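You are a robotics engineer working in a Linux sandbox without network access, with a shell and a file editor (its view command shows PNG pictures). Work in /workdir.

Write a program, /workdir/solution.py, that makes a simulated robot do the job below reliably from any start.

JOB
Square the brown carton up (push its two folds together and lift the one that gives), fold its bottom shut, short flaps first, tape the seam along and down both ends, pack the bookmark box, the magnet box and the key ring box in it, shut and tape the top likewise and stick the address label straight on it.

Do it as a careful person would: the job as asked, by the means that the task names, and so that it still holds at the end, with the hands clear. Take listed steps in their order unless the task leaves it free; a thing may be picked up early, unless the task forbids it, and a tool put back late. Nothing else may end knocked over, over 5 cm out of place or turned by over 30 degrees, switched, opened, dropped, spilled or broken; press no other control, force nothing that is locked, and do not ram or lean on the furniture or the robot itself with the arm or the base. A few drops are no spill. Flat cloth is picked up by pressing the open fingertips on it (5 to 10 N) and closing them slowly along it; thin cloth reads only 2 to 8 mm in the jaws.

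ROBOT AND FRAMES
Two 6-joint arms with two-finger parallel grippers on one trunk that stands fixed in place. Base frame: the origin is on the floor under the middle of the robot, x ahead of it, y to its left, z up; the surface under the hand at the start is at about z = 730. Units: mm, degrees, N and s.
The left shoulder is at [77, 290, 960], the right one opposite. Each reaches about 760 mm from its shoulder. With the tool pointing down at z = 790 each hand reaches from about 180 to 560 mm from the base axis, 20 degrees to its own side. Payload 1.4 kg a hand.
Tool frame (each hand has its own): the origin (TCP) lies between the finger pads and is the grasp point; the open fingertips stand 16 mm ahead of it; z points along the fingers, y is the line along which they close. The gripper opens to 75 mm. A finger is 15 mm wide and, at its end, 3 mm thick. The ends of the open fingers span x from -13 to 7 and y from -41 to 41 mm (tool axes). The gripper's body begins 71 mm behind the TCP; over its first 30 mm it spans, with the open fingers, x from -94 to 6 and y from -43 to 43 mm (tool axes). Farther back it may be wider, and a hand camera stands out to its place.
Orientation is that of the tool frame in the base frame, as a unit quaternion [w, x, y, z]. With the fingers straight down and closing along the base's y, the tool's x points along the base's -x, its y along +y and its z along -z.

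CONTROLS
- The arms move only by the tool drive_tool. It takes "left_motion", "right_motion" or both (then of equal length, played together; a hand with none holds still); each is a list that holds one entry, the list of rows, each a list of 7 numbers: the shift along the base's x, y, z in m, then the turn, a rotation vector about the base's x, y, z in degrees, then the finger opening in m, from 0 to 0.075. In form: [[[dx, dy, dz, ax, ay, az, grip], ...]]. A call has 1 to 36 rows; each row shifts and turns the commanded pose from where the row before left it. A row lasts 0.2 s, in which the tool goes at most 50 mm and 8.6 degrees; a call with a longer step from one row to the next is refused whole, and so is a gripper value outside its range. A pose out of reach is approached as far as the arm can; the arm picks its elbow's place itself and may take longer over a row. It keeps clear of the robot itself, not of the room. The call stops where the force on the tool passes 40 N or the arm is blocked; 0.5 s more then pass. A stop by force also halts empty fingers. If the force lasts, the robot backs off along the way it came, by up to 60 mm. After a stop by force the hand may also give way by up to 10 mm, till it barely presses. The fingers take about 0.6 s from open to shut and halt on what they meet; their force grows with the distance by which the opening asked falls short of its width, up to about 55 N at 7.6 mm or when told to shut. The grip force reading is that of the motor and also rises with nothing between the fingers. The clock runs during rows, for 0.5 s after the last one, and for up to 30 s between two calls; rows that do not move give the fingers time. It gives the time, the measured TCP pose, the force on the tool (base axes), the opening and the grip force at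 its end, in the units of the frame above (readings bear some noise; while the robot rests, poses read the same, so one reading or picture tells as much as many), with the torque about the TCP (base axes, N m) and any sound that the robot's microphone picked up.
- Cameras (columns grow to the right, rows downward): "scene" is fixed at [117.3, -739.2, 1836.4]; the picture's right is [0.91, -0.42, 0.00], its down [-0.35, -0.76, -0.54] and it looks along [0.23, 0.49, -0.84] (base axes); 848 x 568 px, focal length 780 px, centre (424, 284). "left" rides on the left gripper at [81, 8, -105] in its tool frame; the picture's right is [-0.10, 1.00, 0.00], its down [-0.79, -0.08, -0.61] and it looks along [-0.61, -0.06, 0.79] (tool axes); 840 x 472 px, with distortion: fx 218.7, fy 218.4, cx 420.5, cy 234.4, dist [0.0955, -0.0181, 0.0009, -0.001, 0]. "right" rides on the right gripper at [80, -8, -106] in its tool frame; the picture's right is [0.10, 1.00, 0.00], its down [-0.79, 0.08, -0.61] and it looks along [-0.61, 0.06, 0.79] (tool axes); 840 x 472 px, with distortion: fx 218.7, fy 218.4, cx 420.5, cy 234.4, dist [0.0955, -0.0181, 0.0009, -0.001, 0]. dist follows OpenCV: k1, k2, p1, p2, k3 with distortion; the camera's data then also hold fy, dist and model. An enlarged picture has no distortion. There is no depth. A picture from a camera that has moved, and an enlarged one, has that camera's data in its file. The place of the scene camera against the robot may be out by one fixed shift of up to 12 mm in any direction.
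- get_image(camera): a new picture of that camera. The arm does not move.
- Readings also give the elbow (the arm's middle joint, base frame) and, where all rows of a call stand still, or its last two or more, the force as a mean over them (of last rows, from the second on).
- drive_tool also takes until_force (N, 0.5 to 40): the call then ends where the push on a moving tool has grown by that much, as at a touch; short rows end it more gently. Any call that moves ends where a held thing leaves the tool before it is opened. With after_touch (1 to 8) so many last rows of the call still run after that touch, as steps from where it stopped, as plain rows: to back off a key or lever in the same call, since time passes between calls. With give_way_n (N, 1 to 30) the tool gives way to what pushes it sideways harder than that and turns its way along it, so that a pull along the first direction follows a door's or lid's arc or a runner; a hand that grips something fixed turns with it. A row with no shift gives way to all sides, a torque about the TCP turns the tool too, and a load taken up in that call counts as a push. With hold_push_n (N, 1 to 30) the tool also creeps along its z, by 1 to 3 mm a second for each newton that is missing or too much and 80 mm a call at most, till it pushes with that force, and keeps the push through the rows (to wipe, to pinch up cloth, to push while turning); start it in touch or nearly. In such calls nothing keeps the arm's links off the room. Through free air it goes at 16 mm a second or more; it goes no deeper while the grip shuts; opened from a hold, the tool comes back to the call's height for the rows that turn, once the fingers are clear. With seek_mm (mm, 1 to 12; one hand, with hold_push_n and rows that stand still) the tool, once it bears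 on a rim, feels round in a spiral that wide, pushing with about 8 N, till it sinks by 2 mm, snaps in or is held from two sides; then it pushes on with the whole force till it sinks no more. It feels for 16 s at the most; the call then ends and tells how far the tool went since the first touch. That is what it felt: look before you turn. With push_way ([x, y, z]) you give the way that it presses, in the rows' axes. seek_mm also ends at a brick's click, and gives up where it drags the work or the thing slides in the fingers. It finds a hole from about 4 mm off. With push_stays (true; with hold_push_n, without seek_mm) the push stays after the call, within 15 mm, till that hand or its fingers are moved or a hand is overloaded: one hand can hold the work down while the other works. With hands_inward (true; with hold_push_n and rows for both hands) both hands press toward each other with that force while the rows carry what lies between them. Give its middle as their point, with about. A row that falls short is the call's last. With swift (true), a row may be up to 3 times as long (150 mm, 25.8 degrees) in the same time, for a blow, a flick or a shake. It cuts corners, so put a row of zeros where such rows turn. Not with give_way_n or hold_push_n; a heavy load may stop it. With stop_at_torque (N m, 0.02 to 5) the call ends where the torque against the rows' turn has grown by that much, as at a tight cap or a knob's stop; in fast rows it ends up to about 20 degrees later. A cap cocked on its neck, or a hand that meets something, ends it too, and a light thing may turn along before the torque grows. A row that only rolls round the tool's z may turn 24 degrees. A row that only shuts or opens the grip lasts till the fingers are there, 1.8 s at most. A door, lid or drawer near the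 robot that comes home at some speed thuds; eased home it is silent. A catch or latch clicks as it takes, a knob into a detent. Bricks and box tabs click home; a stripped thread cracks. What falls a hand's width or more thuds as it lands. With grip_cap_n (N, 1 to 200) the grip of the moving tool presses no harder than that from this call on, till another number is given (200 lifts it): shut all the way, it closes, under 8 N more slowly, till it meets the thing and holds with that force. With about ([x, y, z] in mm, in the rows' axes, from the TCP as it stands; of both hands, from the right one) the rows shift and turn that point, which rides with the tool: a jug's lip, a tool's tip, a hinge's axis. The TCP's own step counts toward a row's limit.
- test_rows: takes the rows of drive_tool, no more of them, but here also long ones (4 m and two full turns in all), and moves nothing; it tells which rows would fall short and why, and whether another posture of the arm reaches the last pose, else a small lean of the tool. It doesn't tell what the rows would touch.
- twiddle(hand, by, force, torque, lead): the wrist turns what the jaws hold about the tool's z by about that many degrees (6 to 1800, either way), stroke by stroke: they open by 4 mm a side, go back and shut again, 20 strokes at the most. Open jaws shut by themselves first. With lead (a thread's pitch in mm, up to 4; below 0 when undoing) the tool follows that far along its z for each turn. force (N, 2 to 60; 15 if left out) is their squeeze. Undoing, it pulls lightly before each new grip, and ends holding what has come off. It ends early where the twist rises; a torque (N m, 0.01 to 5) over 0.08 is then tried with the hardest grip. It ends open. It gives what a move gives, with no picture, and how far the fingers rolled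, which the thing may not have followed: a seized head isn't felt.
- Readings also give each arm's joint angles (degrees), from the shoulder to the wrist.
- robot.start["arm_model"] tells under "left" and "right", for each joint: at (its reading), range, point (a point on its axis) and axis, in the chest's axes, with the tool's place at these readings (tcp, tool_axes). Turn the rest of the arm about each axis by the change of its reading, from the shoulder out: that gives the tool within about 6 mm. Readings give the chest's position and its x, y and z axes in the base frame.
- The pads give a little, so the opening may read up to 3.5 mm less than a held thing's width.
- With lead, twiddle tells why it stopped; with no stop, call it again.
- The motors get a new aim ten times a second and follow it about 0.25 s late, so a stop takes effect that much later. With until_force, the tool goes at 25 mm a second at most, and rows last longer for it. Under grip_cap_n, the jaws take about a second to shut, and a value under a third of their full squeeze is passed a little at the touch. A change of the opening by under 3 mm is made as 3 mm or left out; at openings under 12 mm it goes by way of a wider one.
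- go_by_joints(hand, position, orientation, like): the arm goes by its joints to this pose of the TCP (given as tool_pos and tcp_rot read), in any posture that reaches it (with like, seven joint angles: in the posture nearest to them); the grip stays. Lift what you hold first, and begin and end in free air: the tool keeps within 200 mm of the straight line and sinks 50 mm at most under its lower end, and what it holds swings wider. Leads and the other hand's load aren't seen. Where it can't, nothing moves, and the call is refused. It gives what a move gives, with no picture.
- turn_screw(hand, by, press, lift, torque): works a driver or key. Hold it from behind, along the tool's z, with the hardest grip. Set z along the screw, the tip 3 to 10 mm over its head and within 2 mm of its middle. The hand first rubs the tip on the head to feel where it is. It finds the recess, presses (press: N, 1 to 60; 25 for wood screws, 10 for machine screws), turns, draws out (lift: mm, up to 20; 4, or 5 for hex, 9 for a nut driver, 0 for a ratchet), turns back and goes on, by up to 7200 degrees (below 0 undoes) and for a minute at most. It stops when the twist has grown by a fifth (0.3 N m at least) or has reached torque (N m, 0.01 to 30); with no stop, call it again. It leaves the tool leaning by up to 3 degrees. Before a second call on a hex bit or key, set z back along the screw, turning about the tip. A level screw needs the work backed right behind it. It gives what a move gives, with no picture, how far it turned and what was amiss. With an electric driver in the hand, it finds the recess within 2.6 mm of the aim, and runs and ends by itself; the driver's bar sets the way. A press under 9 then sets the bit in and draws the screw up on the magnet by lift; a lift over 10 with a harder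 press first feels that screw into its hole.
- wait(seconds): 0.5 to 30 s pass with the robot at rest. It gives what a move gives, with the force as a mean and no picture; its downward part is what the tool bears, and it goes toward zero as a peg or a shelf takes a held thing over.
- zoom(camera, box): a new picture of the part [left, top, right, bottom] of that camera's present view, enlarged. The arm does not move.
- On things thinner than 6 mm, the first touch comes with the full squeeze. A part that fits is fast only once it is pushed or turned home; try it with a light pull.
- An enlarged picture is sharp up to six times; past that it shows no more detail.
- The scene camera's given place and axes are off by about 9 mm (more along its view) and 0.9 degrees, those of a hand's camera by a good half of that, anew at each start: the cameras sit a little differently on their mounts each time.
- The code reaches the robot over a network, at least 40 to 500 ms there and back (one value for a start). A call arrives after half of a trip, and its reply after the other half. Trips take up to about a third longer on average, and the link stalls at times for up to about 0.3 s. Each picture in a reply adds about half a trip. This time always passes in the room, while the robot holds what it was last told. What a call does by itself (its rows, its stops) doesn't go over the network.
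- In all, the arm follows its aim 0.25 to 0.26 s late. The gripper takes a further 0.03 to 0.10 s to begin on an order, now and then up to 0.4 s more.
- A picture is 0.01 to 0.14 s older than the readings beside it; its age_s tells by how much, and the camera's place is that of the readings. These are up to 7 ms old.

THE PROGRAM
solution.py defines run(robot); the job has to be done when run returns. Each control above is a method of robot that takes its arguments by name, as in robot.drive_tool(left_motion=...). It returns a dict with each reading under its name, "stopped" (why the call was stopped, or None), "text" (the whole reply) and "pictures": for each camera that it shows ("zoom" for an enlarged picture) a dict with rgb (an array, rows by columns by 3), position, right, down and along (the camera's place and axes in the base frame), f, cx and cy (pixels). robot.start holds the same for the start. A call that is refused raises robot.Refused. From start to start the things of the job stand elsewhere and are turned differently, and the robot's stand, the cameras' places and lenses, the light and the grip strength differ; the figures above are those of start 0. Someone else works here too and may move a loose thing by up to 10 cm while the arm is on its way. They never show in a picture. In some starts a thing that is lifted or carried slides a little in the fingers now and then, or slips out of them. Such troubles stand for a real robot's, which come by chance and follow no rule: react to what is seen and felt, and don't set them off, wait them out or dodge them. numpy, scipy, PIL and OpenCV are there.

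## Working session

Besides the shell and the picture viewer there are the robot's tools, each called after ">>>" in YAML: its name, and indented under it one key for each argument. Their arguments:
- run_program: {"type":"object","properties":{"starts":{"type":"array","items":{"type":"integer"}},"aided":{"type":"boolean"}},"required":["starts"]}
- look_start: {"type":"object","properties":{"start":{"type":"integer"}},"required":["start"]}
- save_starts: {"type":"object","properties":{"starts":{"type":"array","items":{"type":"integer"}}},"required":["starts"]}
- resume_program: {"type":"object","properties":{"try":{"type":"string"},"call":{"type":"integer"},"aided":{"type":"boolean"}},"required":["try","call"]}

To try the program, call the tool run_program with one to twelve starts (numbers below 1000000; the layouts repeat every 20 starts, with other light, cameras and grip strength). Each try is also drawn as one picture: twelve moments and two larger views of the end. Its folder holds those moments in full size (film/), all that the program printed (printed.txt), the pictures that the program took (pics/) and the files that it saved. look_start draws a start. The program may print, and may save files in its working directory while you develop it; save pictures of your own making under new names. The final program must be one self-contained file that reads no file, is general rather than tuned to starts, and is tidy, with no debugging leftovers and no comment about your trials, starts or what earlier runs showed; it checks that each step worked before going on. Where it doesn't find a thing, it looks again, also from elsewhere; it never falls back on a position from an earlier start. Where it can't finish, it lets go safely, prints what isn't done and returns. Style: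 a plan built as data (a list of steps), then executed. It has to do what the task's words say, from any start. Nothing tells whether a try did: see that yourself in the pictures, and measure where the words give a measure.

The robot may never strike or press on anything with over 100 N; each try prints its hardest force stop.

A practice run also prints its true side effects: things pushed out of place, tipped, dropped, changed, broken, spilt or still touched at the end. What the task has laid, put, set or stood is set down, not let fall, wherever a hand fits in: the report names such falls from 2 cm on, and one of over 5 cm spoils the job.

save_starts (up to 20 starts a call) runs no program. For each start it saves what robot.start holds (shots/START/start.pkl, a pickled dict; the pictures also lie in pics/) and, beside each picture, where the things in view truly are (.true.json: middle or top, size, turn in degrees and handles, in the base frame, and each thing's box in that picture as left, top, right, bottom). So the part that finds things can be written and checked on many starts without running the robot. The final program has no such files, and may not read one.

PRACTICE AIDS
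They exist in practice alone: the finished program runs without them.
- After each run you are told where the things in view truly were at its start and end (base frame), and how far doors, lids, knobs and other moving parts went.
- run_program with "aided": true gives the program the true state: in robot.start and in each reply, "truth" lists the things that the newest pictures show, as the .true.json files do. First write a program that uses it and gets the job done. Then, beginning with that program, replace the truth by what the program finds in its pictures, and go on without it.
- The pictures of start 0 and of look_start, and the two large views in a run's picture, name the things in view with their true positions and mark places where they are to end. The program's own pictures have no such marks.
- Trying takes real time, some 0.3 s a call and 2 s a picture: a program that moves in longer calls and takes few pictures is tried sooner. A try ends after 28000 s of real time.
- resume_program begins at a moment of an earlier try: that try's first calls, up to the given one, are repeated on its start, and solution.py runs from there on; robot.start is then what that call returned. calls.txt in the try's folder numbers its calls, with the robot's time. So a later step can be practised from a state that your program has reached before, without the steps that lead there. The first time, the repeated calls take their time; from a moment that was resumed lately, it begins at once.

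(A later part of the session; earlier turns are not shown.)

```bash
cd /workdir; cat fin/g_clear.py fin/z_plan.py; cat dev/S dev/T dev/R dev/bld
```

```text
# ---------------------------------------------------------------- picking things up and making room

WORK_EDGE = 85  # the carton is worked on to the right of this y
GUN_EDGE = -520  # the tape gun waits to the right of this y
GRASP_HEIGHT = 22
LEAN_LIFT = 0.6  # mm per degree, which keeps the lower finger off the table
Grasp = namedtuple("Grasp", "tilt offset flip lean rise", defaults=(0,))
Grasp.__doc__ = """How a box is taken across its width: the tool's tilt and place along it, its heading, its
lean across it, and how much higher than usual it stays."""
BOX_GRASPS = [Grasp(*values, lean) for lean in (0, 12, -12) for values in nearest_first(both_ways(10, 4), (0, 15, -15), (0, 180))]


def box_aim(box, grasp):
    """The open hand round a box."""
    height = box.floor + GRASP_HEIGHT - 0.1 * abs(grasp.tilt) + LEAN_LIFT * abs(grasp.lean) + grasp.rise
    rotation = box.rotation @ rx(grasp.lean) @ leaning(grasp.flip, grasp.tilt)
    return Aim(at_height(box.at(grasp.offset, 0, 0), height), rotation, min(75.0, box.size[1] + 18 + 0.5 * abs(grasp.lean)))


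def grasp_ease(job, hand, name, box, grasp, floor):
    aim = box_aim(box, grasp)
    least = job.rig.ease([{hand: aim}, {hand: aim.up(60)}], [name], floor)
    if box.floor < TABLE_Z + 15:
        tips = np.array([aim.point + aim.rotation @ (x, y * (aim.grip / 2 + 3), 0) for x in (-15, 3) for y in (1, -1)])
        least = min(least, gaps(tips, stacked([job.things["table"].desk()])).min())
    return least


def pick_box(job, hand, name, grasp):
    rig = job.rig
    job.approach(name, {hand: box_aim(job.things[name], grasp).up(60).gripping(75.0)})
    box = job.things[name]
    aim = box_aim(box, grasp)
    rig.move({hand: aim.up(38)})
    rig.settle(hand)
    if rig.move({hand: aim}, speed=5, touch=7):
        rig.move({hand: aim.up(60)})
        job.find(name, hand)
        raise Trouble(f"the fingers met something beside the {name}")
    rig.settle(hand)
    rig.grip([hand], 0.0, 14)
    if not -7 < rig[hand].gap() - box.size[1] < 3 + 0.5 * abs(grasp.lean):
        rig.grip([hand], aim.grip)
        rig.move({hand: aim.up(60)})
        raise Trouble(f"the {name} is not between the fingers")
    job.take(hand, name, box_aim(box, grasp._replace(lean=0)).up(LEAN_LIFT * abs(grasp.lean)), box.size[1] - 2)
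    rig.move({hand: rig[hand].aim.up(55)}, speed=12)


def set_down(job, hand, target):
    """Lowers what the hand holds onto the target's place and lets go of it."""
    rig, arm = job.rig, job.rig[hand]
    aim = arm.cargo.aim_for(target)
    rig.move({hand: aim.up(14)}, speed=12)
    arm.correct(0.85, UP)
    rig.move({hand: aim.up(6)}, speed=4)
    rig.move({hand: aim}, speed=3, grip_cap_n=14)
    opening = min(75.0, job.loads[hand].gap + (38 if isinstance(target, Gun) else 20))
    job.leave(hand, target)
    rig.grip([hand], opening)
    rig.move({hand: arm.aim.up(75)}, loose=True)


def put_back(job, hand):
    """Sets the hand's load down where it was taken from."""
    origin = job.loads[hand].origin
    job.rig.travel({hand: job.rig[hand].cargo.aim_for(origin).up(60)}, speed=30)
    set_down(job, hand, origin)


def move_box(job, hand, name, target, grasp):
    rig = job.rig
    job.park(OTHER[hand])
    pick_box(job, hand, name, grasp)
    there = box_aim(target, grasp._replace(lean=0))
    rig.travel({hand: there.up(55).gripping(0.0)}, speed=30)
    set_down(job, hand, target)
    rig.grip([hand], 75.0)
    if not job.glance(name, [hand]):
        job.find(name, hand)


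def best_move(job, hand, name, targets, enough=12):
    """The first of the targets that a box can be moved to with ease: the target and grasp, and the margin."""
    grasps = ((grasp, grasp_ease(job, hand, name, job.things[name], grasp, 2)) for grasp in BOX_GRASPS)
    grasps = list(itertools.islice(((grasp, margin) for grasp, margin in grasps if margin > 2), 30))

    def score(option, floor):
        target, (grasp, margin) = option
        return margin if margin <= floor else min(margin, grasp_ease(job, hand, name, target, grasp._replace(lean=0), floor))

    option, margin = best(itertools.product(targets, grasps), score, min(enough, max([0] + [m for _, m in grasps])))
    return option and (option[0], option[1][0]), margin


def box_places(job, name):
    """Free places for a box left of the work, the most out of the way first."""
    box, table = job.things[name], job.things["table"]
    solids, places = job.rig.solids("table", name), []
    for x, y, yaw in itertools.product(range(30, 400, 15), range(-220, 170, 12), (0, 90, 30, -30)):
        place = box.laid(table, table.at(x, y, 0), yaw)
        local = (place.outline - table.centre) @ table.rotation
        if place.floor > TABLE_Z + 15:
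            safe = local[:, 0].max() < 205 and x < 165 and local[:, 1].min() > 5 and y > 45
        else:
            safe = table.overhang(place.outline) < 12 and gaps(place.outline, stacked([table.desk()])).min() > 12
        jaws = np.array([place.at(k, side * (box.size[1] / 2 + 14), 0) for k in (-15, 15) for side in (1, -1)])
        if (safe and place.outline[:, 1].min() > WORK_EDGE + 15 and place.centre[0] > 215
                and gaps(place.outline, solids).min() > 19 and gaps(jaws, solids).min() > 10):
            places.append((max(-y, y / 2 + 60) + 0.15 * x + 0.2 * abs(yaw), place))
    places = [place for _, place in sorted(places, key=lambda entry: entry[0])][:120]
    return [place.placed(place.centre, place.yaw + flip) for place in places for flip in (0, 180)]


def staging(job, names):
    """Moves that get these boxes out of the way one after the other, or None."""
    before, moves = dict(job.things), []
    for name in names:
        move, margin = best_move(job, LEFT, name, box_places(job, name))
        if margin < 2:
            break
        moves.append((name, *move))
        job.things[name] = move[0]
    job.things.update(before)
    return moves if len(moves) == len(names) else None


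def clearing(job):
    """The fewest moves that make room for the carton."""
    in_the_way = {name for name in BOXES if job.things[name].outline[:, 1].min() < WORK_EDGE}
    for order in (order for count in range(4) for order in itertools.permutations(BOXES, count)):
        moves = staging(job, order) if in_the_way <= set(order) else None
        if moves is not None:
            return moves
    raise Trouble("there is no room to set the boxes aside")


def clear_boxes(job):
    """Sets the boxes that lie in the way of the carton aside, to the left."""
    for name, target, grasp in clearing(job):
        move_box(job, LEFT, name, target, grasp)


# -- the tape gun

def gun_aim(gun, along, tool):
    return Aim(gun.at(along, -17, 0), gun.rotation @ tool, 60.0)


def carrying_grasp(gun, along=-60, tilt=10):
    return gun_aim(gun, along, leaning(0, tilt))


def working_grasp(gun, tilt=18):
    return gun_aim(gun, -38, leaning(0, tilt, 180))


def gun_moments(aim):
    return [{RIGHT: aim}, {RIGHT: aim.up(90)}]


def pick_gun(job, grasp):
    rig = job.rig
    job.approach(GUN, {RIGHT: grasp(job.things[GUN]).up(90).gripping(75.0)})
    aim = grasp(job.things[GUN])
    rig.move({RIGHT: aim.up(45)})
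    rig.settle(RIGHT)
    if rig.move({RIGHT: aim}, speed=5, touch=7):
        rig.move({RIGHT: aim.up(90)})
        raise Trouble("the fingers met something beside the tape gun's handle")
    rig.settle(RIGHT)
    rig.grip([RIGHT], 0.0)
    if not 17 < rig[RIGHT].gap() < 26:
        rig.grip([RIGHT], aim.grip)
        rig.move({RIGHT: aim.up(90)})
        raise Trouble("the tape gun's handle is not between the fingers")
    job.take(RIGHT, GUN, rig[RIGHT].here(), rig[RIGHT].gap())


def shift_gun(job, target):
    """Carries the gun, just off the table, to another place."""
    rig, gun = job.rig, job.things[GUN]
    grasp = choose(itertools.product((-60, -85, -110), (0, 10, 20, 30, 38, -10)), lambda grasp, floor: rig.ease(
        [moment for place in (gun, target) for moment in gun_moments(carrying_grasp(place, *grasp))], [GUN], floor),
        "move the tape gun", enough=12)
    pick_gun(job, lambda place: carrying_grasp(place, *grasp))
    cargo, lifted = rig[RIGHT].cargo, rig[RIGHT].aim.up(18)
    job.gun_home = job.gun_home or job.loads[RIGHT].origin
    rig.move({RIGHT: lifted}, {RIGHT: cargo.aim_for(target).up(18)}, speed=10, turn=4)
    set_down(job, RIGHT, target)
    job.find(GUN, RIGHT)
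    if displacement(job.things[GUN], target) > 25:
        raise Trouble("the tape gun is not where it was to be set down")


def ready_gun(job):
    """Lays the gun out of the carton's way, turned so that it can be taken for taping, unless it lies so."""
    job.find(GUN, RIGHT)
    gun = job.things[GUN]

    def score(place, floor):
        moments = gun_moments(carrying_grasp(place)) + gun_moments(working_grasp(place))
        return min(job.rig.ease(moments, [GUN], floor), job.space(place, GUN, overhang=70),
                   GUN_EDGE + 25 - place.outline[:, 1].max())

    if job.gun_home is None or score(gun, 0) <= 0:
        spots = itertools.product(range(280, 480, 20), range(-700, -520, 20), (35, 45, 55))
        places = sorted((gun.placed(vec(x, y, 0), yaw) for x, y, yaw in spots), key=lambda place: displacement(gun, place))
        shift_gun(job, choose(places, score, "lay the tape gun ready"))


def return_gun(job):
    job.find(GUN, RIGHT)
    shift_gun(job, job.things[GUN].placed(job.gun_home.centre, job.gun_home.yaw))


# ---------------------------------------------------------------- the plan

Step = namedtuple("Step", "words action arguments", defaults=((),))
PLAN = [
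    Step("find the things", survey),
    Step("set the boxes aside", clear_boxes),
    Step("lay the tape gun ready", ready_gun),
    Step("square the carton up", square_up),
    Step("stand it bottom up", stand_up),
    Step("set it square", set_square),
    Step("fold the bottom's short flaps", fold_shorts),
    Step("fold the bottom's long flaps", fold_longs),
    Step("tape the bottom", tape),
    Step("check the bottom's tape", check_tape),
    Step("set the carton sideways", set_sideways),
    Step("tip it over", tip_over),
    Step("stand it on its bottom", stand_on_bottom),
    *(Step(f"pack the {name}", pack, (name,)) for name in BOXES),
    Step("bring the carton before the robot", bring_before),
    Step("fold the top's short flaps", fold_shorts),
    Step("fold the top's long flaps", fold_longs),
    Step("tape the top", tape),
    Step("check the top's tape", check_tape),
    Step("stick the label on", stick_label),
    Step("put the tape gun back", return_gun),
]
TRIES = 4


def back_off(job, hand):
    """Lets go of the carton and takes the hand away from it."""
    arm = job.rig[hand]
    here = arm.here().gripping(max(arm.gap(), min(arm.gap() + 25, 75.0) * (arm.read("finger_force") > 4)))
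    ways = [[here, here.back(back), here.back(back).up(up)] for back in (50, 25, 0) for up in (50, 20, 0)]
    way = best(ways, lambda aims, floor: min(arm.solve(aim)[1] for aim in aims[1:]), 0)[0]
    try:
        job.rig.move(*({hand: aim} for aim in way), speed=12, loose=True)
    except Trouble as trouble:
        print(f"Backing off: {trouble}.")


def free_hands(job):
    """After a trouble: notes what has slipped out, sets down what has not, and looks for what fell."""
    rig = job.rig
    rig.take_reading(rig.robot.wait(seconds=1))
    for hand, load in list(job.loads.items()):
        if rig[hand].gap() < load.gap - 6:
            below = rig[hand].cargo.carried(rig[hand].here())
            job.leave(hand, load.origin.placed(below.centre, below.yaw))
            job.lost.add((load.name, hand))
    for hand in HANDS:
        if hand not in job.loads and not (hand == LEFT and job.holding) and norm(rig[hand].aim.tcp - PARK[hand].tcp) > 20:
            back_off(job, hand)
    for hand in list(job.loads):
        put_back(job, hand)
    for name, hand in sorted(job.lost):
        job.find(name, hand)
        job.lost.remove((name, hand))


def take_stock(job):
    """After a trouble: frees the hands and looks at the carton anew."""
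    free_hands(job)
    if job.gun_home is not None and not job.holding:
        job.find(CARTON, RIGHT, afresh=True)


def attempt(job, step):
    """Tries a step a few times, and tells whether it was done."""
    tries, troubled = TRIES, False
    while tries > 0:
        try:
            if troubled:
                take_stock(job)
            troubled = False
            step.action(job, *step.arguments)
            return True
        except Moved as news:
            print(f"About to {step.words}: {news}.")
            tries, troubled = tries - 0.25, any(map(job.busy, HANDS))
        except (Trouble, job.rig.robot.Refused) as trouble:
            print(f"Trying to {step.words}: {trouble}.")
            tries, troubled = tries - 1, True
    return False


def give_up(job):
    job.holding, job.lost = False, set()
    try:
        free_hands(job)
        job.park(*HANDS)
    except (Trouble, job.rig.robot.Refused) as trouble:
        print(f"Letting go: {trouble}.")


def run(robot):
    job = Job(robot)
    for number, step in enumerate(PLAN):
        if not attempt(job, step):
            give_up(job)
            print("Not done: " + "; ".join(step.words for step in PLAN[number:]) + ".")
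            return
    print("The carton is packed, taped shut and labelled.")
#!/bin/bash
# S RUN : one-line summaries of all tries of a run number (and later ones)
for d in $(ls -d /workdir/runs/* | awk -F/ -v n=$1 '{split($4,a,"_"); if (a[1]+0>=n+0) print}'); do
echo "$(basename $d): last step $(grep -E '^== [0-9]+ (done|FAILED)' $d/log.txt | tail -1 | cut -d' ' -f2,3) cpu $(grep -E '^== .* cpu' $d/log.txt | awk '{s+=$NF} END {print s}') rej $(grep -c REJECTED $d/log.txt)"; grep -E "^PRINT (Trying|About|Back)|Error" $d/log.txt | cut -c7-170 | sed 's/^/    /'; done
#!/bin/bash
# T RUN STEP [from] [to] : the log of one step
d=$(ls -d /workdir/runs/$1* | tail -1); awk -v s=$2 '$0 ~ "^== "s" "{p=1} p{print} $0 ~ "^== "s" (done|FAILED)"{exit}' $d/log.txt | grep -vE "${X:-(approach|park|view_from):[0-9]+/t [^>]*$|/s [^>]*$}" | sed -E "$( [ $2 -ge 17 ] && echo "s/ b:[-0-9,]+//" || echo "s/ t:[-0-9,]+\$//")" | sed -E 's/(>> )?stops so far: [0-9]+, the hardest at [0-9]+ N//; s/stopped in row//; s/ \((left|right) hand\)//; s/:[0-9]{3,4}\//\//' | sed -n "${3:-1},${4:-999}p" | cut -c1-${W:-150}
#!/bin/bash
# R RUN STEP : the roller's way
./T $1 $2 | grep -E "(roll|climb)/m" | sed -E 's/^#[0-9]+ (r|c)[a-z]+\/m R\[([^]]*)\].*F\[[-0-9]+,[-0-9]+,([-0-9]+)\]/\1\2/; s/ g2[0-9]//; s/ (d|c)\[[^]]*\]//g; s/ w[0-9]+//; s/ [bt]:[-0-9,]+//g; s/ *>> heard: /:/; s/rip/r/; s/snap/SNAP/; s/^r//; s/ //g' | sed -n "${3:-4},${4:-32}p" | tr '\n' ' '; echo
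#!/usr/bin/env python3
"""bld final | bld [from=RUN:STEP] [stop=STEP] [tries=N] [dev files]"""
import sys,glob,zlib,base64,os,py_compile
src=''.join(open(f).read() for f in sorted(glob.glob('/workdir/fin/[a-z]_*.py'))); o=dict(a.split('=') for a in sys.argv[1:] if '=' in a)
if sys.argv[1:]!=['final']:
    src+='\n\n'
    if 'from' in o:
        r,k=o['from'].split(':'); d=glob.glob(f'/workdir/runs/{r}' if '_' in r else f'/workdir/runs/{r}*')[0]; f=glob.glob(f'{d}/state{int(k):02d}_*.pkl')[0]; call=int(f[:-4].split('_')[-1])
        src+=f'RESUME=({int(k)},{base64.b64encode(zlib.compress(open(f,"rb").read()))!r},{call})\n'; print('resume',os.path.basename(d),call)
    if 'stop' in o: src+=f'STOP={o["stop"]}\n'
    if 'tries' in o: src+=f'DEV_TRIES={o["tries"]}\n'
    for f in ['hook.py']+[a for a in sys.argv[1:] if '=' not in a]: src+=open('/workdir/dev/'+f).read()
open('/workdir/solution.py','w').write(src); py_compile.compile('/workdir/solution.py',doraise=True)
```

```bash
cd /workdir/dev; ls ../runs | tail -30; for r in 090_start0 090_start8 090_start11 090_start13 090_start14 090_start16; do echo $r; ./R $r 8 4 22; done; echo; ./R 090_start8 19 4 22
```

```text
085_start2
085_start6
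085_start7
086_start2
086_start4
086_start6
086_start7
087_start12
087_start2
087_start4
087_start6
087_start7
088_start12
088_start2
088_start4
088_start6
088_start7
089_start12
089_start13
089_start2
089_start6
089_start7
090_start0
090_start10
090_start11
090_start13
090_start14
090_start16
090_start8
090_start9
090_start0
2,-128,-39 3,-118,-41:r 3,-118,-27 3,-118,-12 c-1,-118,3 c1,-116,9 c1,-113,15 c-2,-96,18 4,-83,16:SNAP,r 0,-58,15:r 1,-17,17:r -1,15,17:r -2,40,16:r -5,62,15:r -6,81,14:r -1,102,13:r 1,117,13:r 4,154,2 1,135,-1 
090_start8
2,-129,-40 1,-114,-42 1,-114,-28 1,-113,-13 c2,-114,4 c1,-113,9 c1,-109,15 c1,-104,19 5,-85,17:r 1,-53,17:r -1,-16,18:r -1,12,18:r -1,45,17:r -2,63,16:r -3,84,14:r 1,98,13:r 0,116,13:r 5,153,3 2,136,1 
090_start11
3,-130,-39 1,-117,-40:r 1,-117,-28 1,-117,-12 c1,-117,4 c1,-116,9 c1,-112,15 c0,-99,21 6,-81,16:SNAP,r 1,-57,17:r -1,-17,17:r -1,13,16:r -1,44,17:r -4,62,16:r -3,81,16:r -2,99,15:r 0,118,15:r 3,156,2 1,135,1 
090_start13
1,-130,-40 2,-123,-40:r 2,-124,-28 1,-124,-10 c1,-123,3 c2,-120,7 c2,-118,12 c-1,-97,16 5,-82,14:SNAP,r -2,-56,14:r 1,-18,14:r -1,15,14:r -1,42,14:r,rip -2,62,14:r -1,82,13:r -2,100,13:r 2,126,4 0,146,-1 2,133,-1 
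090_start14
2,-129,-40 1,-117,-41:r 1,-117,-27 1,-117,-12 c1,-117,2 c1,-116,7 c2,-112,14 c-2,-97,19 6,-83,16:SNAP,r 1,-56,17:r 1,-17,17:r -1,15,16:r -2,45,15:r -3,63,14:r -3,82,14:r -1,101,14:r 1,117,14:r 2,154,1 0,133,0 
090_start16
2,-130,-40 1,-116,-42 2,-116,-26 1,-116,-14 c1,-117,3 c1,-117,7 c3,-112,14 c2,-109,19 c-2,-96,22 6,-84,18:r 0,-56,18:r 0,-17,18:r -1,14,18:r -1,43,17:r -3,60,16:r -4,83,15:r 0,99,14:r 2,118,15:r 3,152,2 

3,-130,-39 2,-119,-42:r 3,-119,-28 3,-120,-13 c-1,-120,2 c-1,-119,5 c0,-115,11 c-2,-111,16 c-3,-99,21 3,-83,16:SNAP,r -2,-57,16:r 0,-19,16:r -1,15,17:r -3,45,15:r -4,62,14:r -5,82,12:r -2,102,12:r 0,117,11:r 6,152,1 
```

```bash
cd /workdir/dev; for r in $(ls ../runs | grep -E "^08[6-9]"); do for s in 8 19; do o=$(./R $r $s 4 22); [ -n "$(echo $o)" ] && { echo "$r $s"; echo "$o"; }; done; done
```

```text
086_start2 8
555,-197,1044 548,-191,1039:r 547,-189,1059 545,-189,1077 546,-189,1093 543,-185,1104 526,-171,1101 519,-174,1080 513,-162,1083 485,-118,1103:r 464,-106,1101:r 450,-95,1101:r 436,-82,1100:r 394,-43,1098:r 358,-9,1090:r 325,25,1076:r 295,56,1062:r 268,81,1064>>theleftforearmleantonsomething,upto5N 268,84,1031>>theleftforearmleantonsomething,upto6N 
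088_start2 8
559,-192,1045 553,-185,1044:r 552,-181,1062 552,-183,1082 550,-182,1097 546,-179,1108 531,-162,1106 526,-167,1086 516,-154,1088 506,-141,1095:r 453,-79,1103:r 448,-79,1105:r 439,-72,1105:r 401,-35,1103:r 362,2,1094:r 331,37,1081:r 300,67,1067:r 276,92,1071 271,96,1038 
088_start2 19
538,-187,963 533,-182,962:r 533,-181,981 534,-181,999 533,-182,1012 529,-175,1026 510,-161,1024 506,-163,1009 496,-148,1015:r 465,-109,1021:r 449,-99,1022:r 434,-84,1023:r 418,-71,1022:r 379,-33,1019:r 343,1,1011:r 308,37,997:r,rip 280,65,984:r 253,92,986 252,94,952 
088_start6 8
514,-209,1048 507,-202,1046 506,-200,1063 504,-199,1082 505,-200,1098 502,-195,1110 487,-178,1107 480,-181,1082 473,-168,1083:r 462,-152,1089 449,-133,1097 436,-116,1107 440,-129,1109>>righthandoutofreach,approachedasfarasthearmcan: 531,-229,1061 528,-226,1048 518,-213,1045 514,-207,1045 503,-197,1044 499,-191,1060 
089_start12 8
550,-195,1041 536,-175,1048g0>>2:theheldthingleftthetool 
089_start2 8
534,-193,1044 529,-188,1041:r 528,-190,1059 529,-189,1080 529,-190,1094 524,-182,1103 507,-167,1106 494,-155,1106 495,-155,1101:SNAP,r 482,-141,1102 458,-120,1101:r 436,-100,1101:r 410,-79,1102:r 372,-41,1099:r 336,-9,1090:r 298,29,1077:r 275,53,1063 257,73,1056:r 239,88,1048 
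089_start6 8
504,-189,1046 500,-185,1045:r 499,-185,1060:r 499,-186,1078 498,-186,1093 494,-178,1105 478,-161,1107 467,-150,1106 468,-149,1104:r 454,-134,1104 432,-113,1104:r 409,-90,1103:r 389,-68,1103:r 350,-28,1101:r 317,8,1093:r 284,44,1078:r 258,72,1065:r 239,97,1057:r 226,109,1051 
089_start6 19
516,-227,967 511,-219,967:r 510,-218,985 509,-218,1003 510,-219,1017 506,-214,1029 491,-197,1029 482,-182,1030 483,-183,1028:r 470,-167,1027 450,-144,1027:r 429,-119,1027:r 411,-96,1027:r 376,-52,1024:r 345,-12,1016:r 314,25,1002:r 291,56,988:r 278,73,985:r 261,97,982 
089_start7 8
541,-196,1046 535,-192,1046:r 536,-191,1061 536,-193,1082 537,-193,1096 531,-185,1107 513,-171,1110:SNAP,r 502,-158,1111 503,-158,1102 487,-143,1102 463,-125,1102:r 441,-103,1102:r 418,-82,1102:r 378,-45,1100:r 340,-10,1092:r 304,23,1079:r 278,48,1065:r 260,68,1060:r 244,84,1050 
```

```bash
cd /workdir/dev; cat tp.py; cat off.py; cat hook.py; ./T 090_start8 9 | head -30; ls ../runs/090_start8 | head -50; ls ../runs/090_start8/pics | wc -l
```

```text
"""tp.py RUN:STEP ... : the views of the tape check, cropped"""
from off import *
import re
ims=[]
for a in sys.argv[1:]:
    r,k=a.split(':'); L=open(rundir(r)+'/log.txt').read().split(f'== {k} ')[1]; p=int(re.search(r'see carton p(\d+)',L)[1]); c=obj(r,f'fit{p:03d}')['fit'].thing
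    for v in shots(r,[p-1,p]):
        u=v.pixels(c.at(0,30*SIDE[v.hand],30)[None])[0].astype(int); im=cv2.getRectSubPix(v.rgb,(260,220),(float(u[0]),float(u[1]))); im=cv2.resize(im,None,fx=1.3,fy=1.3,interpolation=cv2.INTER_CUBIC)
        cv2.putText(im,a[4:]+v.hand[0],(3,14),0,.5,(255,255,255)); ims.append(im)
save(tile(ims,4))
"""offline access to the final modules and to recorded runs"""
import sys,os,glob,types,json,pickle
os.makedirs('/tmp/off',exist_ok=True); os.chdir('/tmp/off')
_src=''.join(open(f).read() for f in sorted(glob.glob('/workdir/fin/[a-z]_*.py')))+open('/workdir/dev/hook.py').read()
mod=types.ModuleType('solution'); sys.modules['solution']=mod; exec(compile(_src,'/tmp/off/solution.py','exec'),mod.__dict__); open('/tmp/off/solution.py','w').write(_src)
globals().update({k:v for k,v in mod.__dict__.items() if not k.startswith('__')})
mod.Fixed=namedtuple('Fixed','solids'); mod.SPY[:]=[None]; mod._log=sys.stdout
def rundir(r): return sorted(glob.glob(f'/workdir/runs/{r}' if '_' in r else f'/workdir/runs/{r}*'))[0] if r else sorted(glob.glob('/workdir/runs/*'),key=os.path.getmtime)[-1]
def obj(r,name): return undump(open(glob.glob(f'{rundir(r)}/{name}*')[0],'rb').read())
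def metas(r):
    f=open(rundir(r)+'/views.pkl','rb'); o=[]
    while True:
        try: o.append(pickle.load(f))
        except EOFError: return o
def views_of(r,rig=None,pick=None):
    fs=[f for f in sorted(glob.glob(rundir(r)+'/pics/*.png'),key=lambda f:int(os.path.basename(f).split('_')[0])) if not os.path.basename(f).startswith('000')]
    M=metas(r); o=[]; fs=fs[len(fs)-M[-1]['number']:] if len(fs)>M[-1]['number'] and False else fs
    for k,m in enumerate(M):
        if pick is not None and k not in pick and k-len(M) not in pick: continue
        v=View.__new__(View); v.__dict__.update(m); v.file=fs[m['number']-1]; assert v.hand in v.file,(v.file,v.hand); v.rgb=cv2.imread(v.file)[...,::-1].copy()
        if rig: v.place(rig)
        o.append(v)
    return o
def save(im,n='a'): cv2.imwrite(f'/workdir/w/{n}.png',np.ascontiguousarray(im[...,::-1]))
def tile(ims,cols):
    ims=list(ims)+[np.zeros_like(ims[0])]*(-len(ims)%cols); return np.vstack([np.hstack(ims[i:i+cols]) for i in range(0,len(ims),cols)])
def true_things(s):
    T={}
    for f in glob.glob(f'/workdir/shots/{s%20}/pics/*.true.json'):
        for t in json.load(open(f))['things']: T[t['name']]=t
    return T

def shots(run,pics):
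    """the views with these picture numbers, placed"""
    job=undump(open(sorted(glob.glob(rundir(run)+'/state*'))[0],'rb').read())
    return views_of(run,job.rig,[k for k,m in enumerate(metas(run)) if m['number'] in pics])
def drawn(v,things,col=(255,0,0),im=None):
    im=v.rgb.copy() if im is None else im
    for t in things:
        for a,b in t.edges():
            P=np.linspace(t.at(*a),t.at(*b),8); px=v.pixels(P)
            if (((P-v.centre)@v.rotation)[:,2]>5).all(): cv2.polylines(im,[np.round(px*8).astype('i4')],False,col,1,cv2.LINE_AA,3)
    return im


# ======================= DEV HOOKS =======================
import pickle, time, base64, zlib, traceback, copy, builtins, sys, types
np.set_printoptions(precision=1, suppress=True, linewidth=200)
_log = open('log.txt', 'w')
def log(*a): builtins.print(*a, file=_log, flush=True)
class Spy:
    def __init__(s, rb):
        s.rb, s.start, s.Refused, s.n, s.truth, s.r, s.pics = rb, rb.start, rb.Refused, 0, {}, rb.start, 0
        s.note(rb.start)
    def note(s, r):
        for t in r.get('truth', []): s.truth[t['name'].replace('brown carton ', '')] = t
    def __getattr__(s, name):
        def call(**k):
            r = getattr(s.rb, name)(**k); s.n += 1; s.note(r)
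            if name in ('get_image', 'zoom'): s.pics += 1; return r
            s.r = r
            extra = [(l if 'out of reach' in l else l.split(';')[0][:110]) for l in r['text'].split('\n') if l and not l.startswith(('stops so far', 'left_', 'right_', 'time_s', 'chest', 'left joints', 'right joints'))]
            f = sys._getframe(1); names = []
            while f:
                if f.f_code.co_name not in ('send', '<lambda>', 'run', '<module>', 'follow') and 'solution' in f.f_code.co_filename: names.append(f'{f.f_code.co_name}:{f.f_lineno}' if f.f_code.co_name not in ('move', 'travel', 'grip', 'settle', 'feel_down') else f.f_code.co_name[0])
                f = f.f_back
            hs = [h for h in HANDS if h + '_motion' in k]
            def true(h):
                q = vec(*r[h + '_joint angles'])[[0, 1, 3, 4, 5, 6]]; p, R = RIG[0][h].pose(q + RIG[0][h].model.error(q))
                if h == RIGHT and names[1:] and names[1].split(':')[0] in ('roll', 'climb'): c = RIG[0].things[CARTON]; return (p + R @ RIG[0][h].cargo.at(*GUN_ROLLER) - c.at(0, 0, 52.7)) @ c.rotation
                return p + R @ TIP
            def lag(h):
                if norm(r[h + '_contact_force']) < 7: return ''
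                return ' d' + str(np.round(RIG[0][h].sent[0] + 1000 * np.sum(k[h + '_motion'][0], 0)[:3] - r[h + '_tool_pos']).astype(int).tolist())
            log(f'#{s.n}', '/'.join([n for n in names if len(n) > 1][:1] + [n for n in names if len(n) == 1][-1:]), *[f'{h[0].upper()}{true(h).round().astype(int).tolist()} F{np.round(r[h + "_contact_force"]).astype(int).tolist()} g{r[h + "_finger_gap"]:.0f}{lag(h)}'.replace(', ', ',') for h in hs], s.state(), *(['>>'] + extra if extra else []))
            return r
        return call
    def state(s):
        T = s.truth; f = lambda n: (f'{T[n]["now"]:.0f}' if n in T else '?')
        o = (f'c{np.round(s.carton()[0]).astype(int).tolist()}'.replace(', ', ',') + ' w' + f('left wall') if 'left wall' in T else '') + ''.join(' ' + e[0] + ':' + ','.join(f(f'{a} {e} flap') for a in ('left', 'right', 'front', 'back')) for e in ('bottom', 'top') if 'left wall' in T)
        o = o.replace('-0,', '0,').replace('-0 ', '0 ')
        if o == getattr(s, 'last', None): return ''
        s.last = o; return o
    def carton(s):
        T = s.truth
        if 'right wall' in T: return ((vec(*T['left wall']['centre']) + T['right wall']['centre']) / 2,)
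        return (vec(*T['left wall']['centre']),)
RIG = []; SPY = []; _views = open('views.pkl', 'wb')
_rig_init, _view_init = Rig.__init__, View.__init__
def _ri(self, robot): _rig_init(self, robot); RIG[:] = [self]
def _vi(self, rig, hand):
    _view_init(self, rig, hand); self.number = SPY[0].pics
    pickle.dump(dict({k: v for k, v in self.__dict__.items() if k not in ('rgb', 'free_range')}, truth=dict(SPY[0].truth), call=SPY[0].n), _views); _views.flush()
Rig.__init__, View.__init__ = _ri, _vi
class Pk(pickle.Pickler):
    def persistent_id(s, o):
        if isinstance(o, Spy): return 'robot'
        if isinstance(o, View): return 'view'
        if o is _Job: return 'class _Job'
        if isinstance(o, type) and globals().get(o.__name__) is o and o.__module__ not in ('builtins', 'numpy'): return 'class ' + o.__name__
class Un(pickle.Unpickler):
    def persistent_load(s, i): return SPY[0] if i == 'robot' else None if i == 'view' else globals()[i[6:]]
def dump(o, name):
    with open(name, 'wb') as f: Pk(f).dump(o)
def undump(b):
    import io
    return Un(io.BytesIO(b)).load()
def upgrade(job):
    for k, v in dict(holding=False, sealed=False, loads={}, lost=set(), last_seen=None).items(): job.__dict__.setdefault(k, v)
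    return job
_sight = Job.sight_load
def _sl(self, hand, cameras, *more):
    arm = self.rig[hand]; a = arm.cargo; name = self.loads[hand].name
    if not globals().get('DRY'): dump(self, f'load{SPY[0].pics + len(cameras):03d}.pkl')
    try: _sight(self, hand, cameras, *more)
    finally:
        b = arm.cargo; p = GUN_ROLLER if name == GUN else vec(0, 0, 0); T = SPY[0].truth if SPY[0] else {}
        log(f'  load {name.split()[0]} p{SPY[0] and SPY[0].pics} shift{(b.at(*p) - a.at(*p)).round(1).tolist()} turn{turn_of(a.rotation.T @ b.rotation).round(1).tolist()}', truth_error(name, b.carried(arm.here()), T))
Job.sight_load = _sl
def spy(robot): SPY[:] = [Spy(robot)]; return SPY[0]
_accept = Job.accept
def truth_error(name, thing, T):
    try:
        if name == CARTON:
            W = np.array([T[n + ' wall']['centre'] for n in ('left', 'right', 'back') if n + ' wall' in T], float)
            M = np.array([thing.at(*thing.wall(s)[0]) for s in SIDES]); E = M[cdist(W, M).argmin(1)] - W
            return f'err{E.mean(0).round().astype(int).tolist()}~{np.abs(E - E.mean(0)).max():.0f} sh{thing.shear:.0f} fl{np.round(thing.flaps).astype(int).tolist()}'
        t = T[{GUN: 'teal tape gun', FEEDER: 'address label'}.get(name, name)]
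        return f'err{(thing.centre - t["centre"]).round().astype(int).tolist()} {wrap(thing.yaw - t["yaw"], 0, 90):.1f}'
    except Exception as e: return '?'
def _acc(self, name, fit, *a):
    ok = _accept(self, name, fit, *a); t = fit.thing
    log(f'  see {name.split()[0]} p{SPY[0].pics} m{fit.match:.2f}/{fit.seen} {t.centre.round().astype(int).tolist()} y{t.yaw:.0f} {truth_error(name, t, SPY[0].truth)}'.replace(', ', ','), '' if ok else 'REJECTED')
    if not globals().get('DRY'): dump(dict(name=name, fit=fit, things=self.things, pics=SPY[0].pics, models={h: self.rig[h].model for h in HANDS}), f'fit{SPY[0].pics:03d}.pkl') if SPY[0].pics > 25 or RESUME else None
    return ok
Job.accept = _acc
RESUME = globals().get('RESUME'); STOP = globals().get('STOP', 999); TRIES = globals().get('DEV_TRIES', TRIES)
def print(*a): log('PRINT', *a)
_attempt, _run, _Job = attempt, run, Job
def attempt(job, step):
    if job.rig.heard: log('HEARD', *job.rig.heard); job.rig.heard.clear()
    k = [id(s) for s in PLAN].index(id(step)); first = RESUME[0] if RESUME else 0
    if k < first or k > STOP: return True
    t = time.process_time(); log(f'== {k} {step.words}')
    try: ok = _attempt(job, step)
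    except Exception: log(traceback.format_exc()[-900:]); raise
    log(f'== {k} {"done" if ok else "FAILED"} call {SPY[0].n + (RESUME[2] if RESUME else 0)} cpu {time.process_time() - t:.0f}')
    if ok: dump(job, f'state{k + 1:02d}_{SPY[0].n + (RESUME[2] if RESUME else 0)}.pkl')
    return ok
def run(robot):
    global Job
    robot = spy(robot)
    if RESUME:
        job = undump(zlib.decompress(base64.b64decode(RESUME[1]))); RIG[:] = [job.rig]; Job = lambda robot: job; upgrade(job)
        if globals().get('PATCH'): PATCH(job)
    _run(robot)
== 9 check the bottom's tape
  see carton p68 m0.77/2048 [425,-109,861] y49 err[-2,-4,0]~1 sh87 fl[90,90,90,90] 
== 9 done call 348 cpu 1
calls.txt
film
film.png
fit026.pkl
fit027.pkl
fit028.pkl
fit029.pkl
fit030.pkl
fit031.pkl
fit032.pkl
fit034.pkl
fit036.pkl
fit038.pkl
fit040.pkl
fit042.pkl
fit043.pkl
fit044.pkl
fit045.pkl
fit047.pkl
fit049.pkl
fit051.pkl
fit053.pkl
fit055.pkl
fit056.pkl
fit058.pkl
fit059.pkl
fit060.pkl
fit062.pkl
fit063.pkl
fit064.pkl
fit068.pkl
fit069.pkl
fit071.pkl
fit073.pkl
fit075.pkl
fit076.pkl
fit077.pkl
fit078.pkl
fit079.pkl
fit080.pkl
fit081.pkl
fit082.pkl
fit084.pkl
fit085.pkl
fit086.pkl
fit087.pkl
fit088.pkl
fit090.pkl
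fit091.pkl
fit092.pkl
266
```

```bash
cd /workdir/dev; for s in 0 8 11 13 14 16; do echo $s; grep -nE "^== (9|20) |missing" -B1 ../runs/090_start$s/log.txt | grep -E "see carton|missing" | cut -c1-110; done
```

```text
0
481-  see carton p111 m0.75/2016 [423,-114,861] y51 err[-2,-1,0]~1 sh89 fl[90,90,90,90] 
482:PRINT Trying to check the bottom's tape: tape is missing on the top.
8
335-  see carton p68 m0.77/2048 [425,-109,861] y49 err[-2,-4,0]~1 sh87 fl[90,90,90,90] 
767-  see carton p128 m0.84/2320 [418,-96,783] y46 err[-4,-4,1]~2 sh93 fl[90,90,90,90] 
768:PRINT Trying to check the top's tape: tape is missing on the top.
11
409-  see carton p77 m0.76/2016 [415,-107,861] y52 err[2,-3,0]~3 sh85 fl[90,90,90,90] 
410:PRINT Trying to check the bottom's tape: tape is missing on the top.
13
438-  see carton p78 m0.79/2240 [413,-104,861] y48 err[3,-3,0]~2 sh88 fl[90,90,90,90] 
439:PRINT Trying to check the bottom's tape: tape is missing on the top and the left end.
14
433-  see carton p81 m0.74/2224 [417,-115,861] y53 err[1,2,0]~2 sh86 fl[90,90,90,90] 
434:PRINT Trying to check the bottom's tape: tape is missing on the top.
16
342-  see carton p70 m0.75/2256 [420,-98,861] y50 err[2,3,0]~4 sh85 fl[90,90,90,90] 
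```

```bash
cd /workdir/dev; cat > tp.py <<'E'
"""tp.py RUN:PIC ... : the views of the tape check, cropped"""
from off import *
ims=[]
for a in sys.argv[1:]:
    r,p=a.split(':'); p=int(p); c=obj(r,f'fit{p:03d}')['fit'].thing
    for v in shots(r,[p-1,p]):
        u=v.pixels(c.at(0,30*SIDE[v.hand],30)[None])[0].astype(int); im=cv2.getRectSubPix(v.rgb,(260,220),(float(u[0]),float(u[1]))); im=cv2.resize(im,None,fx=1.5,fy=1.5,interpolation=cv2.INTER_CUBIC)
        cv2.putText(im,a[4:]+v.hand[0],(3,14),0,.5,(255,255,255)); ims.append(im); builtins.print(a,v.hand,((v.centre-c.centre)@c.rotation).round())
save(tile(ims,4))
E
python3 tp.py 090_start0:111 090_start8:68 090_start8:128 090_start11:77 090_start13:78 090_start16:70
```

```text
090_start0:111 left [ -8. 248. 222.]
090_start0:111 right [-166. -100.  151.]
090_start8:68 left [ -6. 247. 221.]
090_start8:68 right [-143. -130.  152.]
090_start8:128 left [-22. 240. 221.]
090_start8:128 right [-140. -149.  200.]
090_start11:77 left [-15. 244. 219.]
090_start11:77 right [-166. -102.  152.]
090_start13:78 left [-26. 249. 221.]
090_start13:78 right [-164. -107.  203.]
090_start16:70 left [ -7. 247. 219.]
090_start16:70 right [-150. -134.  150.]
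```

View /workdir/w/a.png

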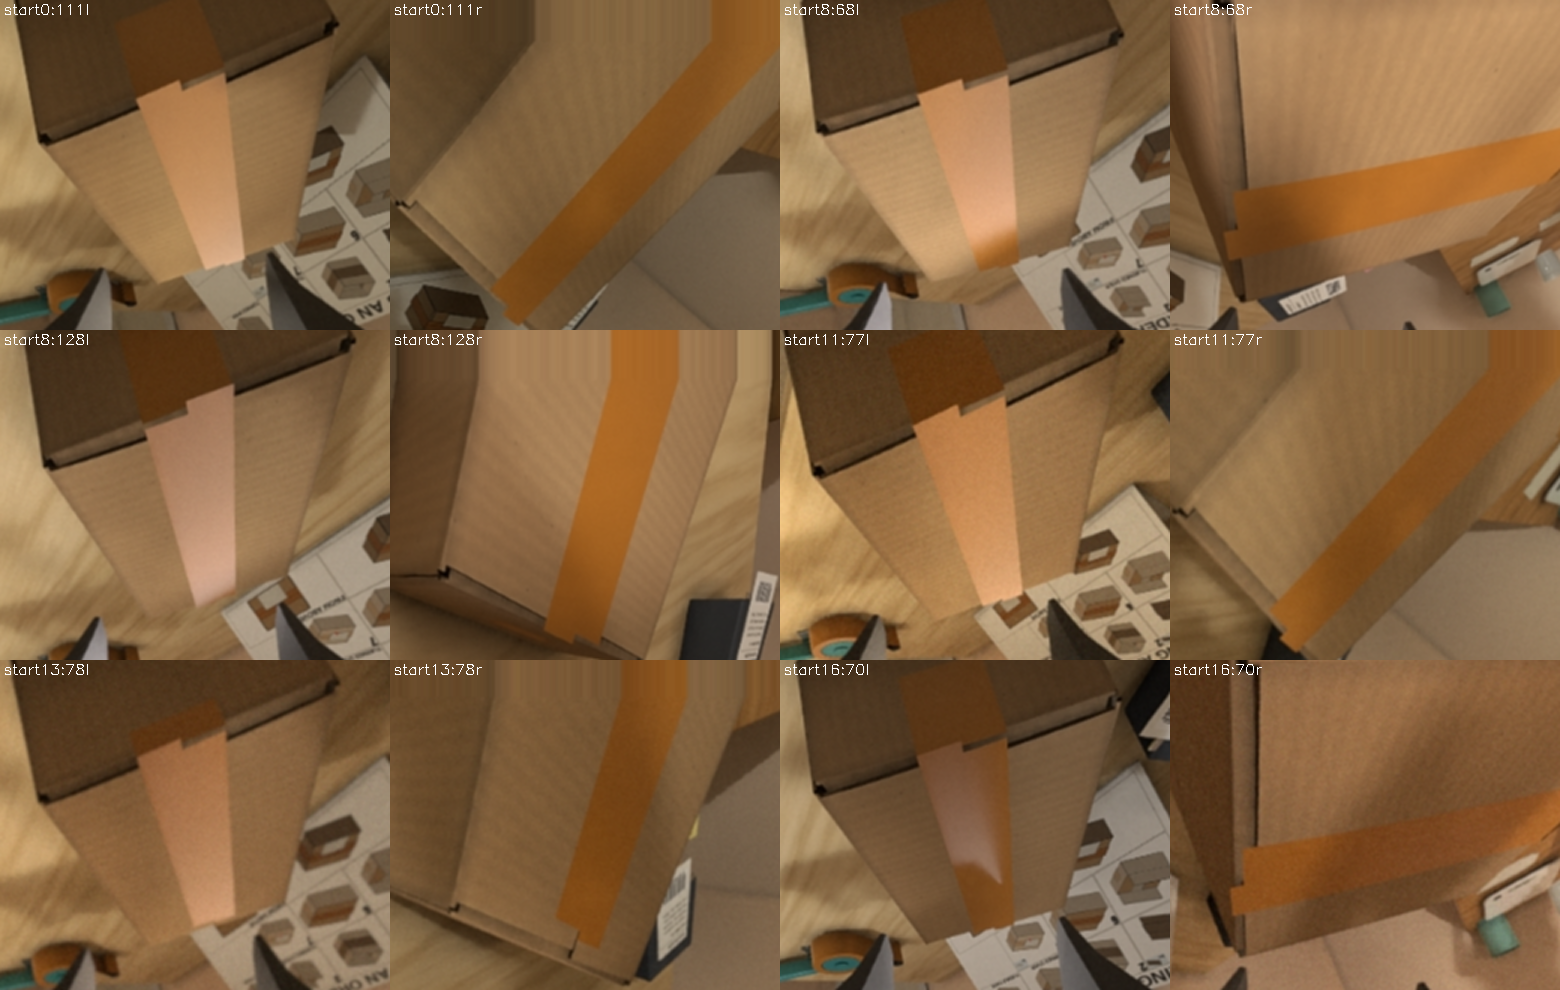

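```bash
cd /workdir/dev; for s in 0 8 11 13 14 16; do ./R 090_start$s 8 19 38; done; ./T 090_start13 8 | grep -E "roll|lay" | sed -n 22,40p
```

```text
-1,102,13:r 1,117,13:r 4,154,2 1,135,-1 1,133,-11 -1,122,-12:r -1,122,-24:r -2,123,-43 0,140,-43 0,157,-40 1,175,-40 1,191,-41 1,200,-40 1,209,-40:SNAP 1,221,-41 2,232,-39 2,241,-39 1,241,43 
1,98,13:r 0,116,13:r 5,153,3 2,136,1 1,136,-10 -2,121,-15:r -2,121,-26:r -2,122,-40:r -1,138,-43 -2,153,-40 0,174,-40 -1,189,-40 1,200,-41 4,211,-40:SNAP 1,221,-40 1,231,-39 2,240,-40 2,241,43 
-2,99,15:r 0,118,15:r 3,156,2 1,135,1 0,132,-12 -1,123,-12:r -1,123,-24:r -1,123,-41:r 0,140,-44 0,157,-40 0,175,-40 2,190,-40 2,200,-40 -1,210,-41 1,220,-39:SNAP 0,230,-41 2,240,-41 5,242,44 
-2,100,13:r 2,126,4 0,146,-1 2,133,-1 0,130,-10 -4,119,-11:r -2,119,-26 -2,119,-41 2,140,-45 2,159,-41 0,174,-40 3,192,-39 3,201,-40:SNAP 2,210,-39 1,220,-41 0,230,-42 3,243,-38 2,241,43 
-1,101,14:r 1,117,14:r 2,154,1 0,133,0 0,132,-10 -2,122,-14:r -2,122,-25 -2,121,-42:r 3,141,-43 1,158,-41 0,175,-39 2,191,-39 1,200,-39 2,211,-40:SNAP 1,220,-40 0,229,-42 4,241,-40 4,243,45 
-4,83,15:r 0,99,14:r 2,118,15:r 3,152,2 1,135,1 0,132,-10 0,123,-13:r 0,124,-26:r 0,124,-41:r 0,142,-42 -2,159,-41 0,175,-41 1,189,-40 2,200,-38 0,211,-40:SNAP 2,221,-40 2,231,-39 1,241,-40 4,240,43 
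#340 roll/m R[2,133,-1] F[0,1,-3] g22 
#341 roll/m R[0,130,-10] F[-1,2,-4] g22 
#342 roll/m R[-4,119,-11] F[-3,3,-4] g22 c[410,-97,861] w88 b:90,90,90,90 t:0,0,0,2 >> heard: rip
#343 roll/m R[-2,119,-26] F[-2,2,-3] g22 
#344 roll/m R[-2,119,-41] F[-2,2,-2] g22 
#345 roll/m R[2,140,-45] F[0,-2,-4] g22 
#346 lay_tape/m L[463,-56,985] F[2,0,-1] g0 
#348 roll/m R[2,159,-41] F[0,1,-5] g22 
#349 roll/m R[0,174,-40] F[-1,-1,-5] g22 
#350 roll/m R[3,192,-39] F[1,0,-4] g22 
#351 roll/m R[3,201,-40] F[1,1,-2] g22  >> heard: snap
#352 roll/m R[2,210,-39] F[0,2,-3] g22 
#353 roll/m R[1,220,-41] F[0,1,-4] g22 
#354 roll/m R[0,230,-42] F[0,-1,-4] g22 
#355 roll/m R[3,243,-38] F[0,-1,-6] g22 
#356 roll/m R[2,241,43] F[-1,-2,-6] g22 
```

```bash
cd /workdir; ls; ls dev | head -100; grep -l "rip" runs/*/log.txt runs/*/printed.txt 2>/dev/null | tr '\n' ' '
```

```text
__pycache__
dev
fin
pics
runs
shots
solution.py
start0
w
G
L
R
S
T
Z
a1.py
a2.py
a3.py
an.py
ba.py
ba2.py
ba3.py
ba4.py
bld
c1.py
c10.py
c11.py
c2.py
c3.py
c4.py
c5.py
c6.py
c7.py
c8.py
c9.py
cam.py
dry
dry2
dry3.py
e1.py
e2.py
e3.py
e4.py
ed.py
g1.py
g10.py
g11.py
g12.py
g13.py
g14.py
g15.py
g16.py
g2.py
g3.py
g4.py
g5.py
g6.py
g7.py
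g8.py
g9.py
h1.py
hdr.py
hook.py
k1.py
k10.py
k11.py
k12.py
k13.py
k14.py
k2.py
k3.py
k4.py
k5.py
k6.py
k7.py
k8.py
k9.py
kin.py
lay.py
lib.py
mk
mont.py
off.py
op.py
p1.py
p2.py
p3.py
p4.py
p5.py
p6.py
q1.py
q2.py
q3.py
s1.py
st.py
t1.py
t10.py
t11.py
t12.py
t13.py
t14.py
t15.py
t16.py
t17.py
t18.py
t19.py
t2.py
t20.py
t21.py
runs/042_start7/log.txt runs/044_start7/log.txt runs/045_start7/log.txt runs/047_start7/log.txt runs/048_start7/log.txt runs/049_start7/log.txt runs/067_start7/log.txt runs/085_start2/log.txt runs/086_start2/log.txt runs/088_start2/log.txt runs/088_start6/log.txt runs/089_start2/log.txt runs/089_start6/log.txt runs/089_start7/log.txt runs/090_start0/log.txt runs/090_start11/log.txt runs/090_start13/log.txt runs/090_start14/log.txt runs/090_start16/log.txt runs/090_start8/log.txt runs/090_start9/log.txt runs/027_start7/printed.txt 
```

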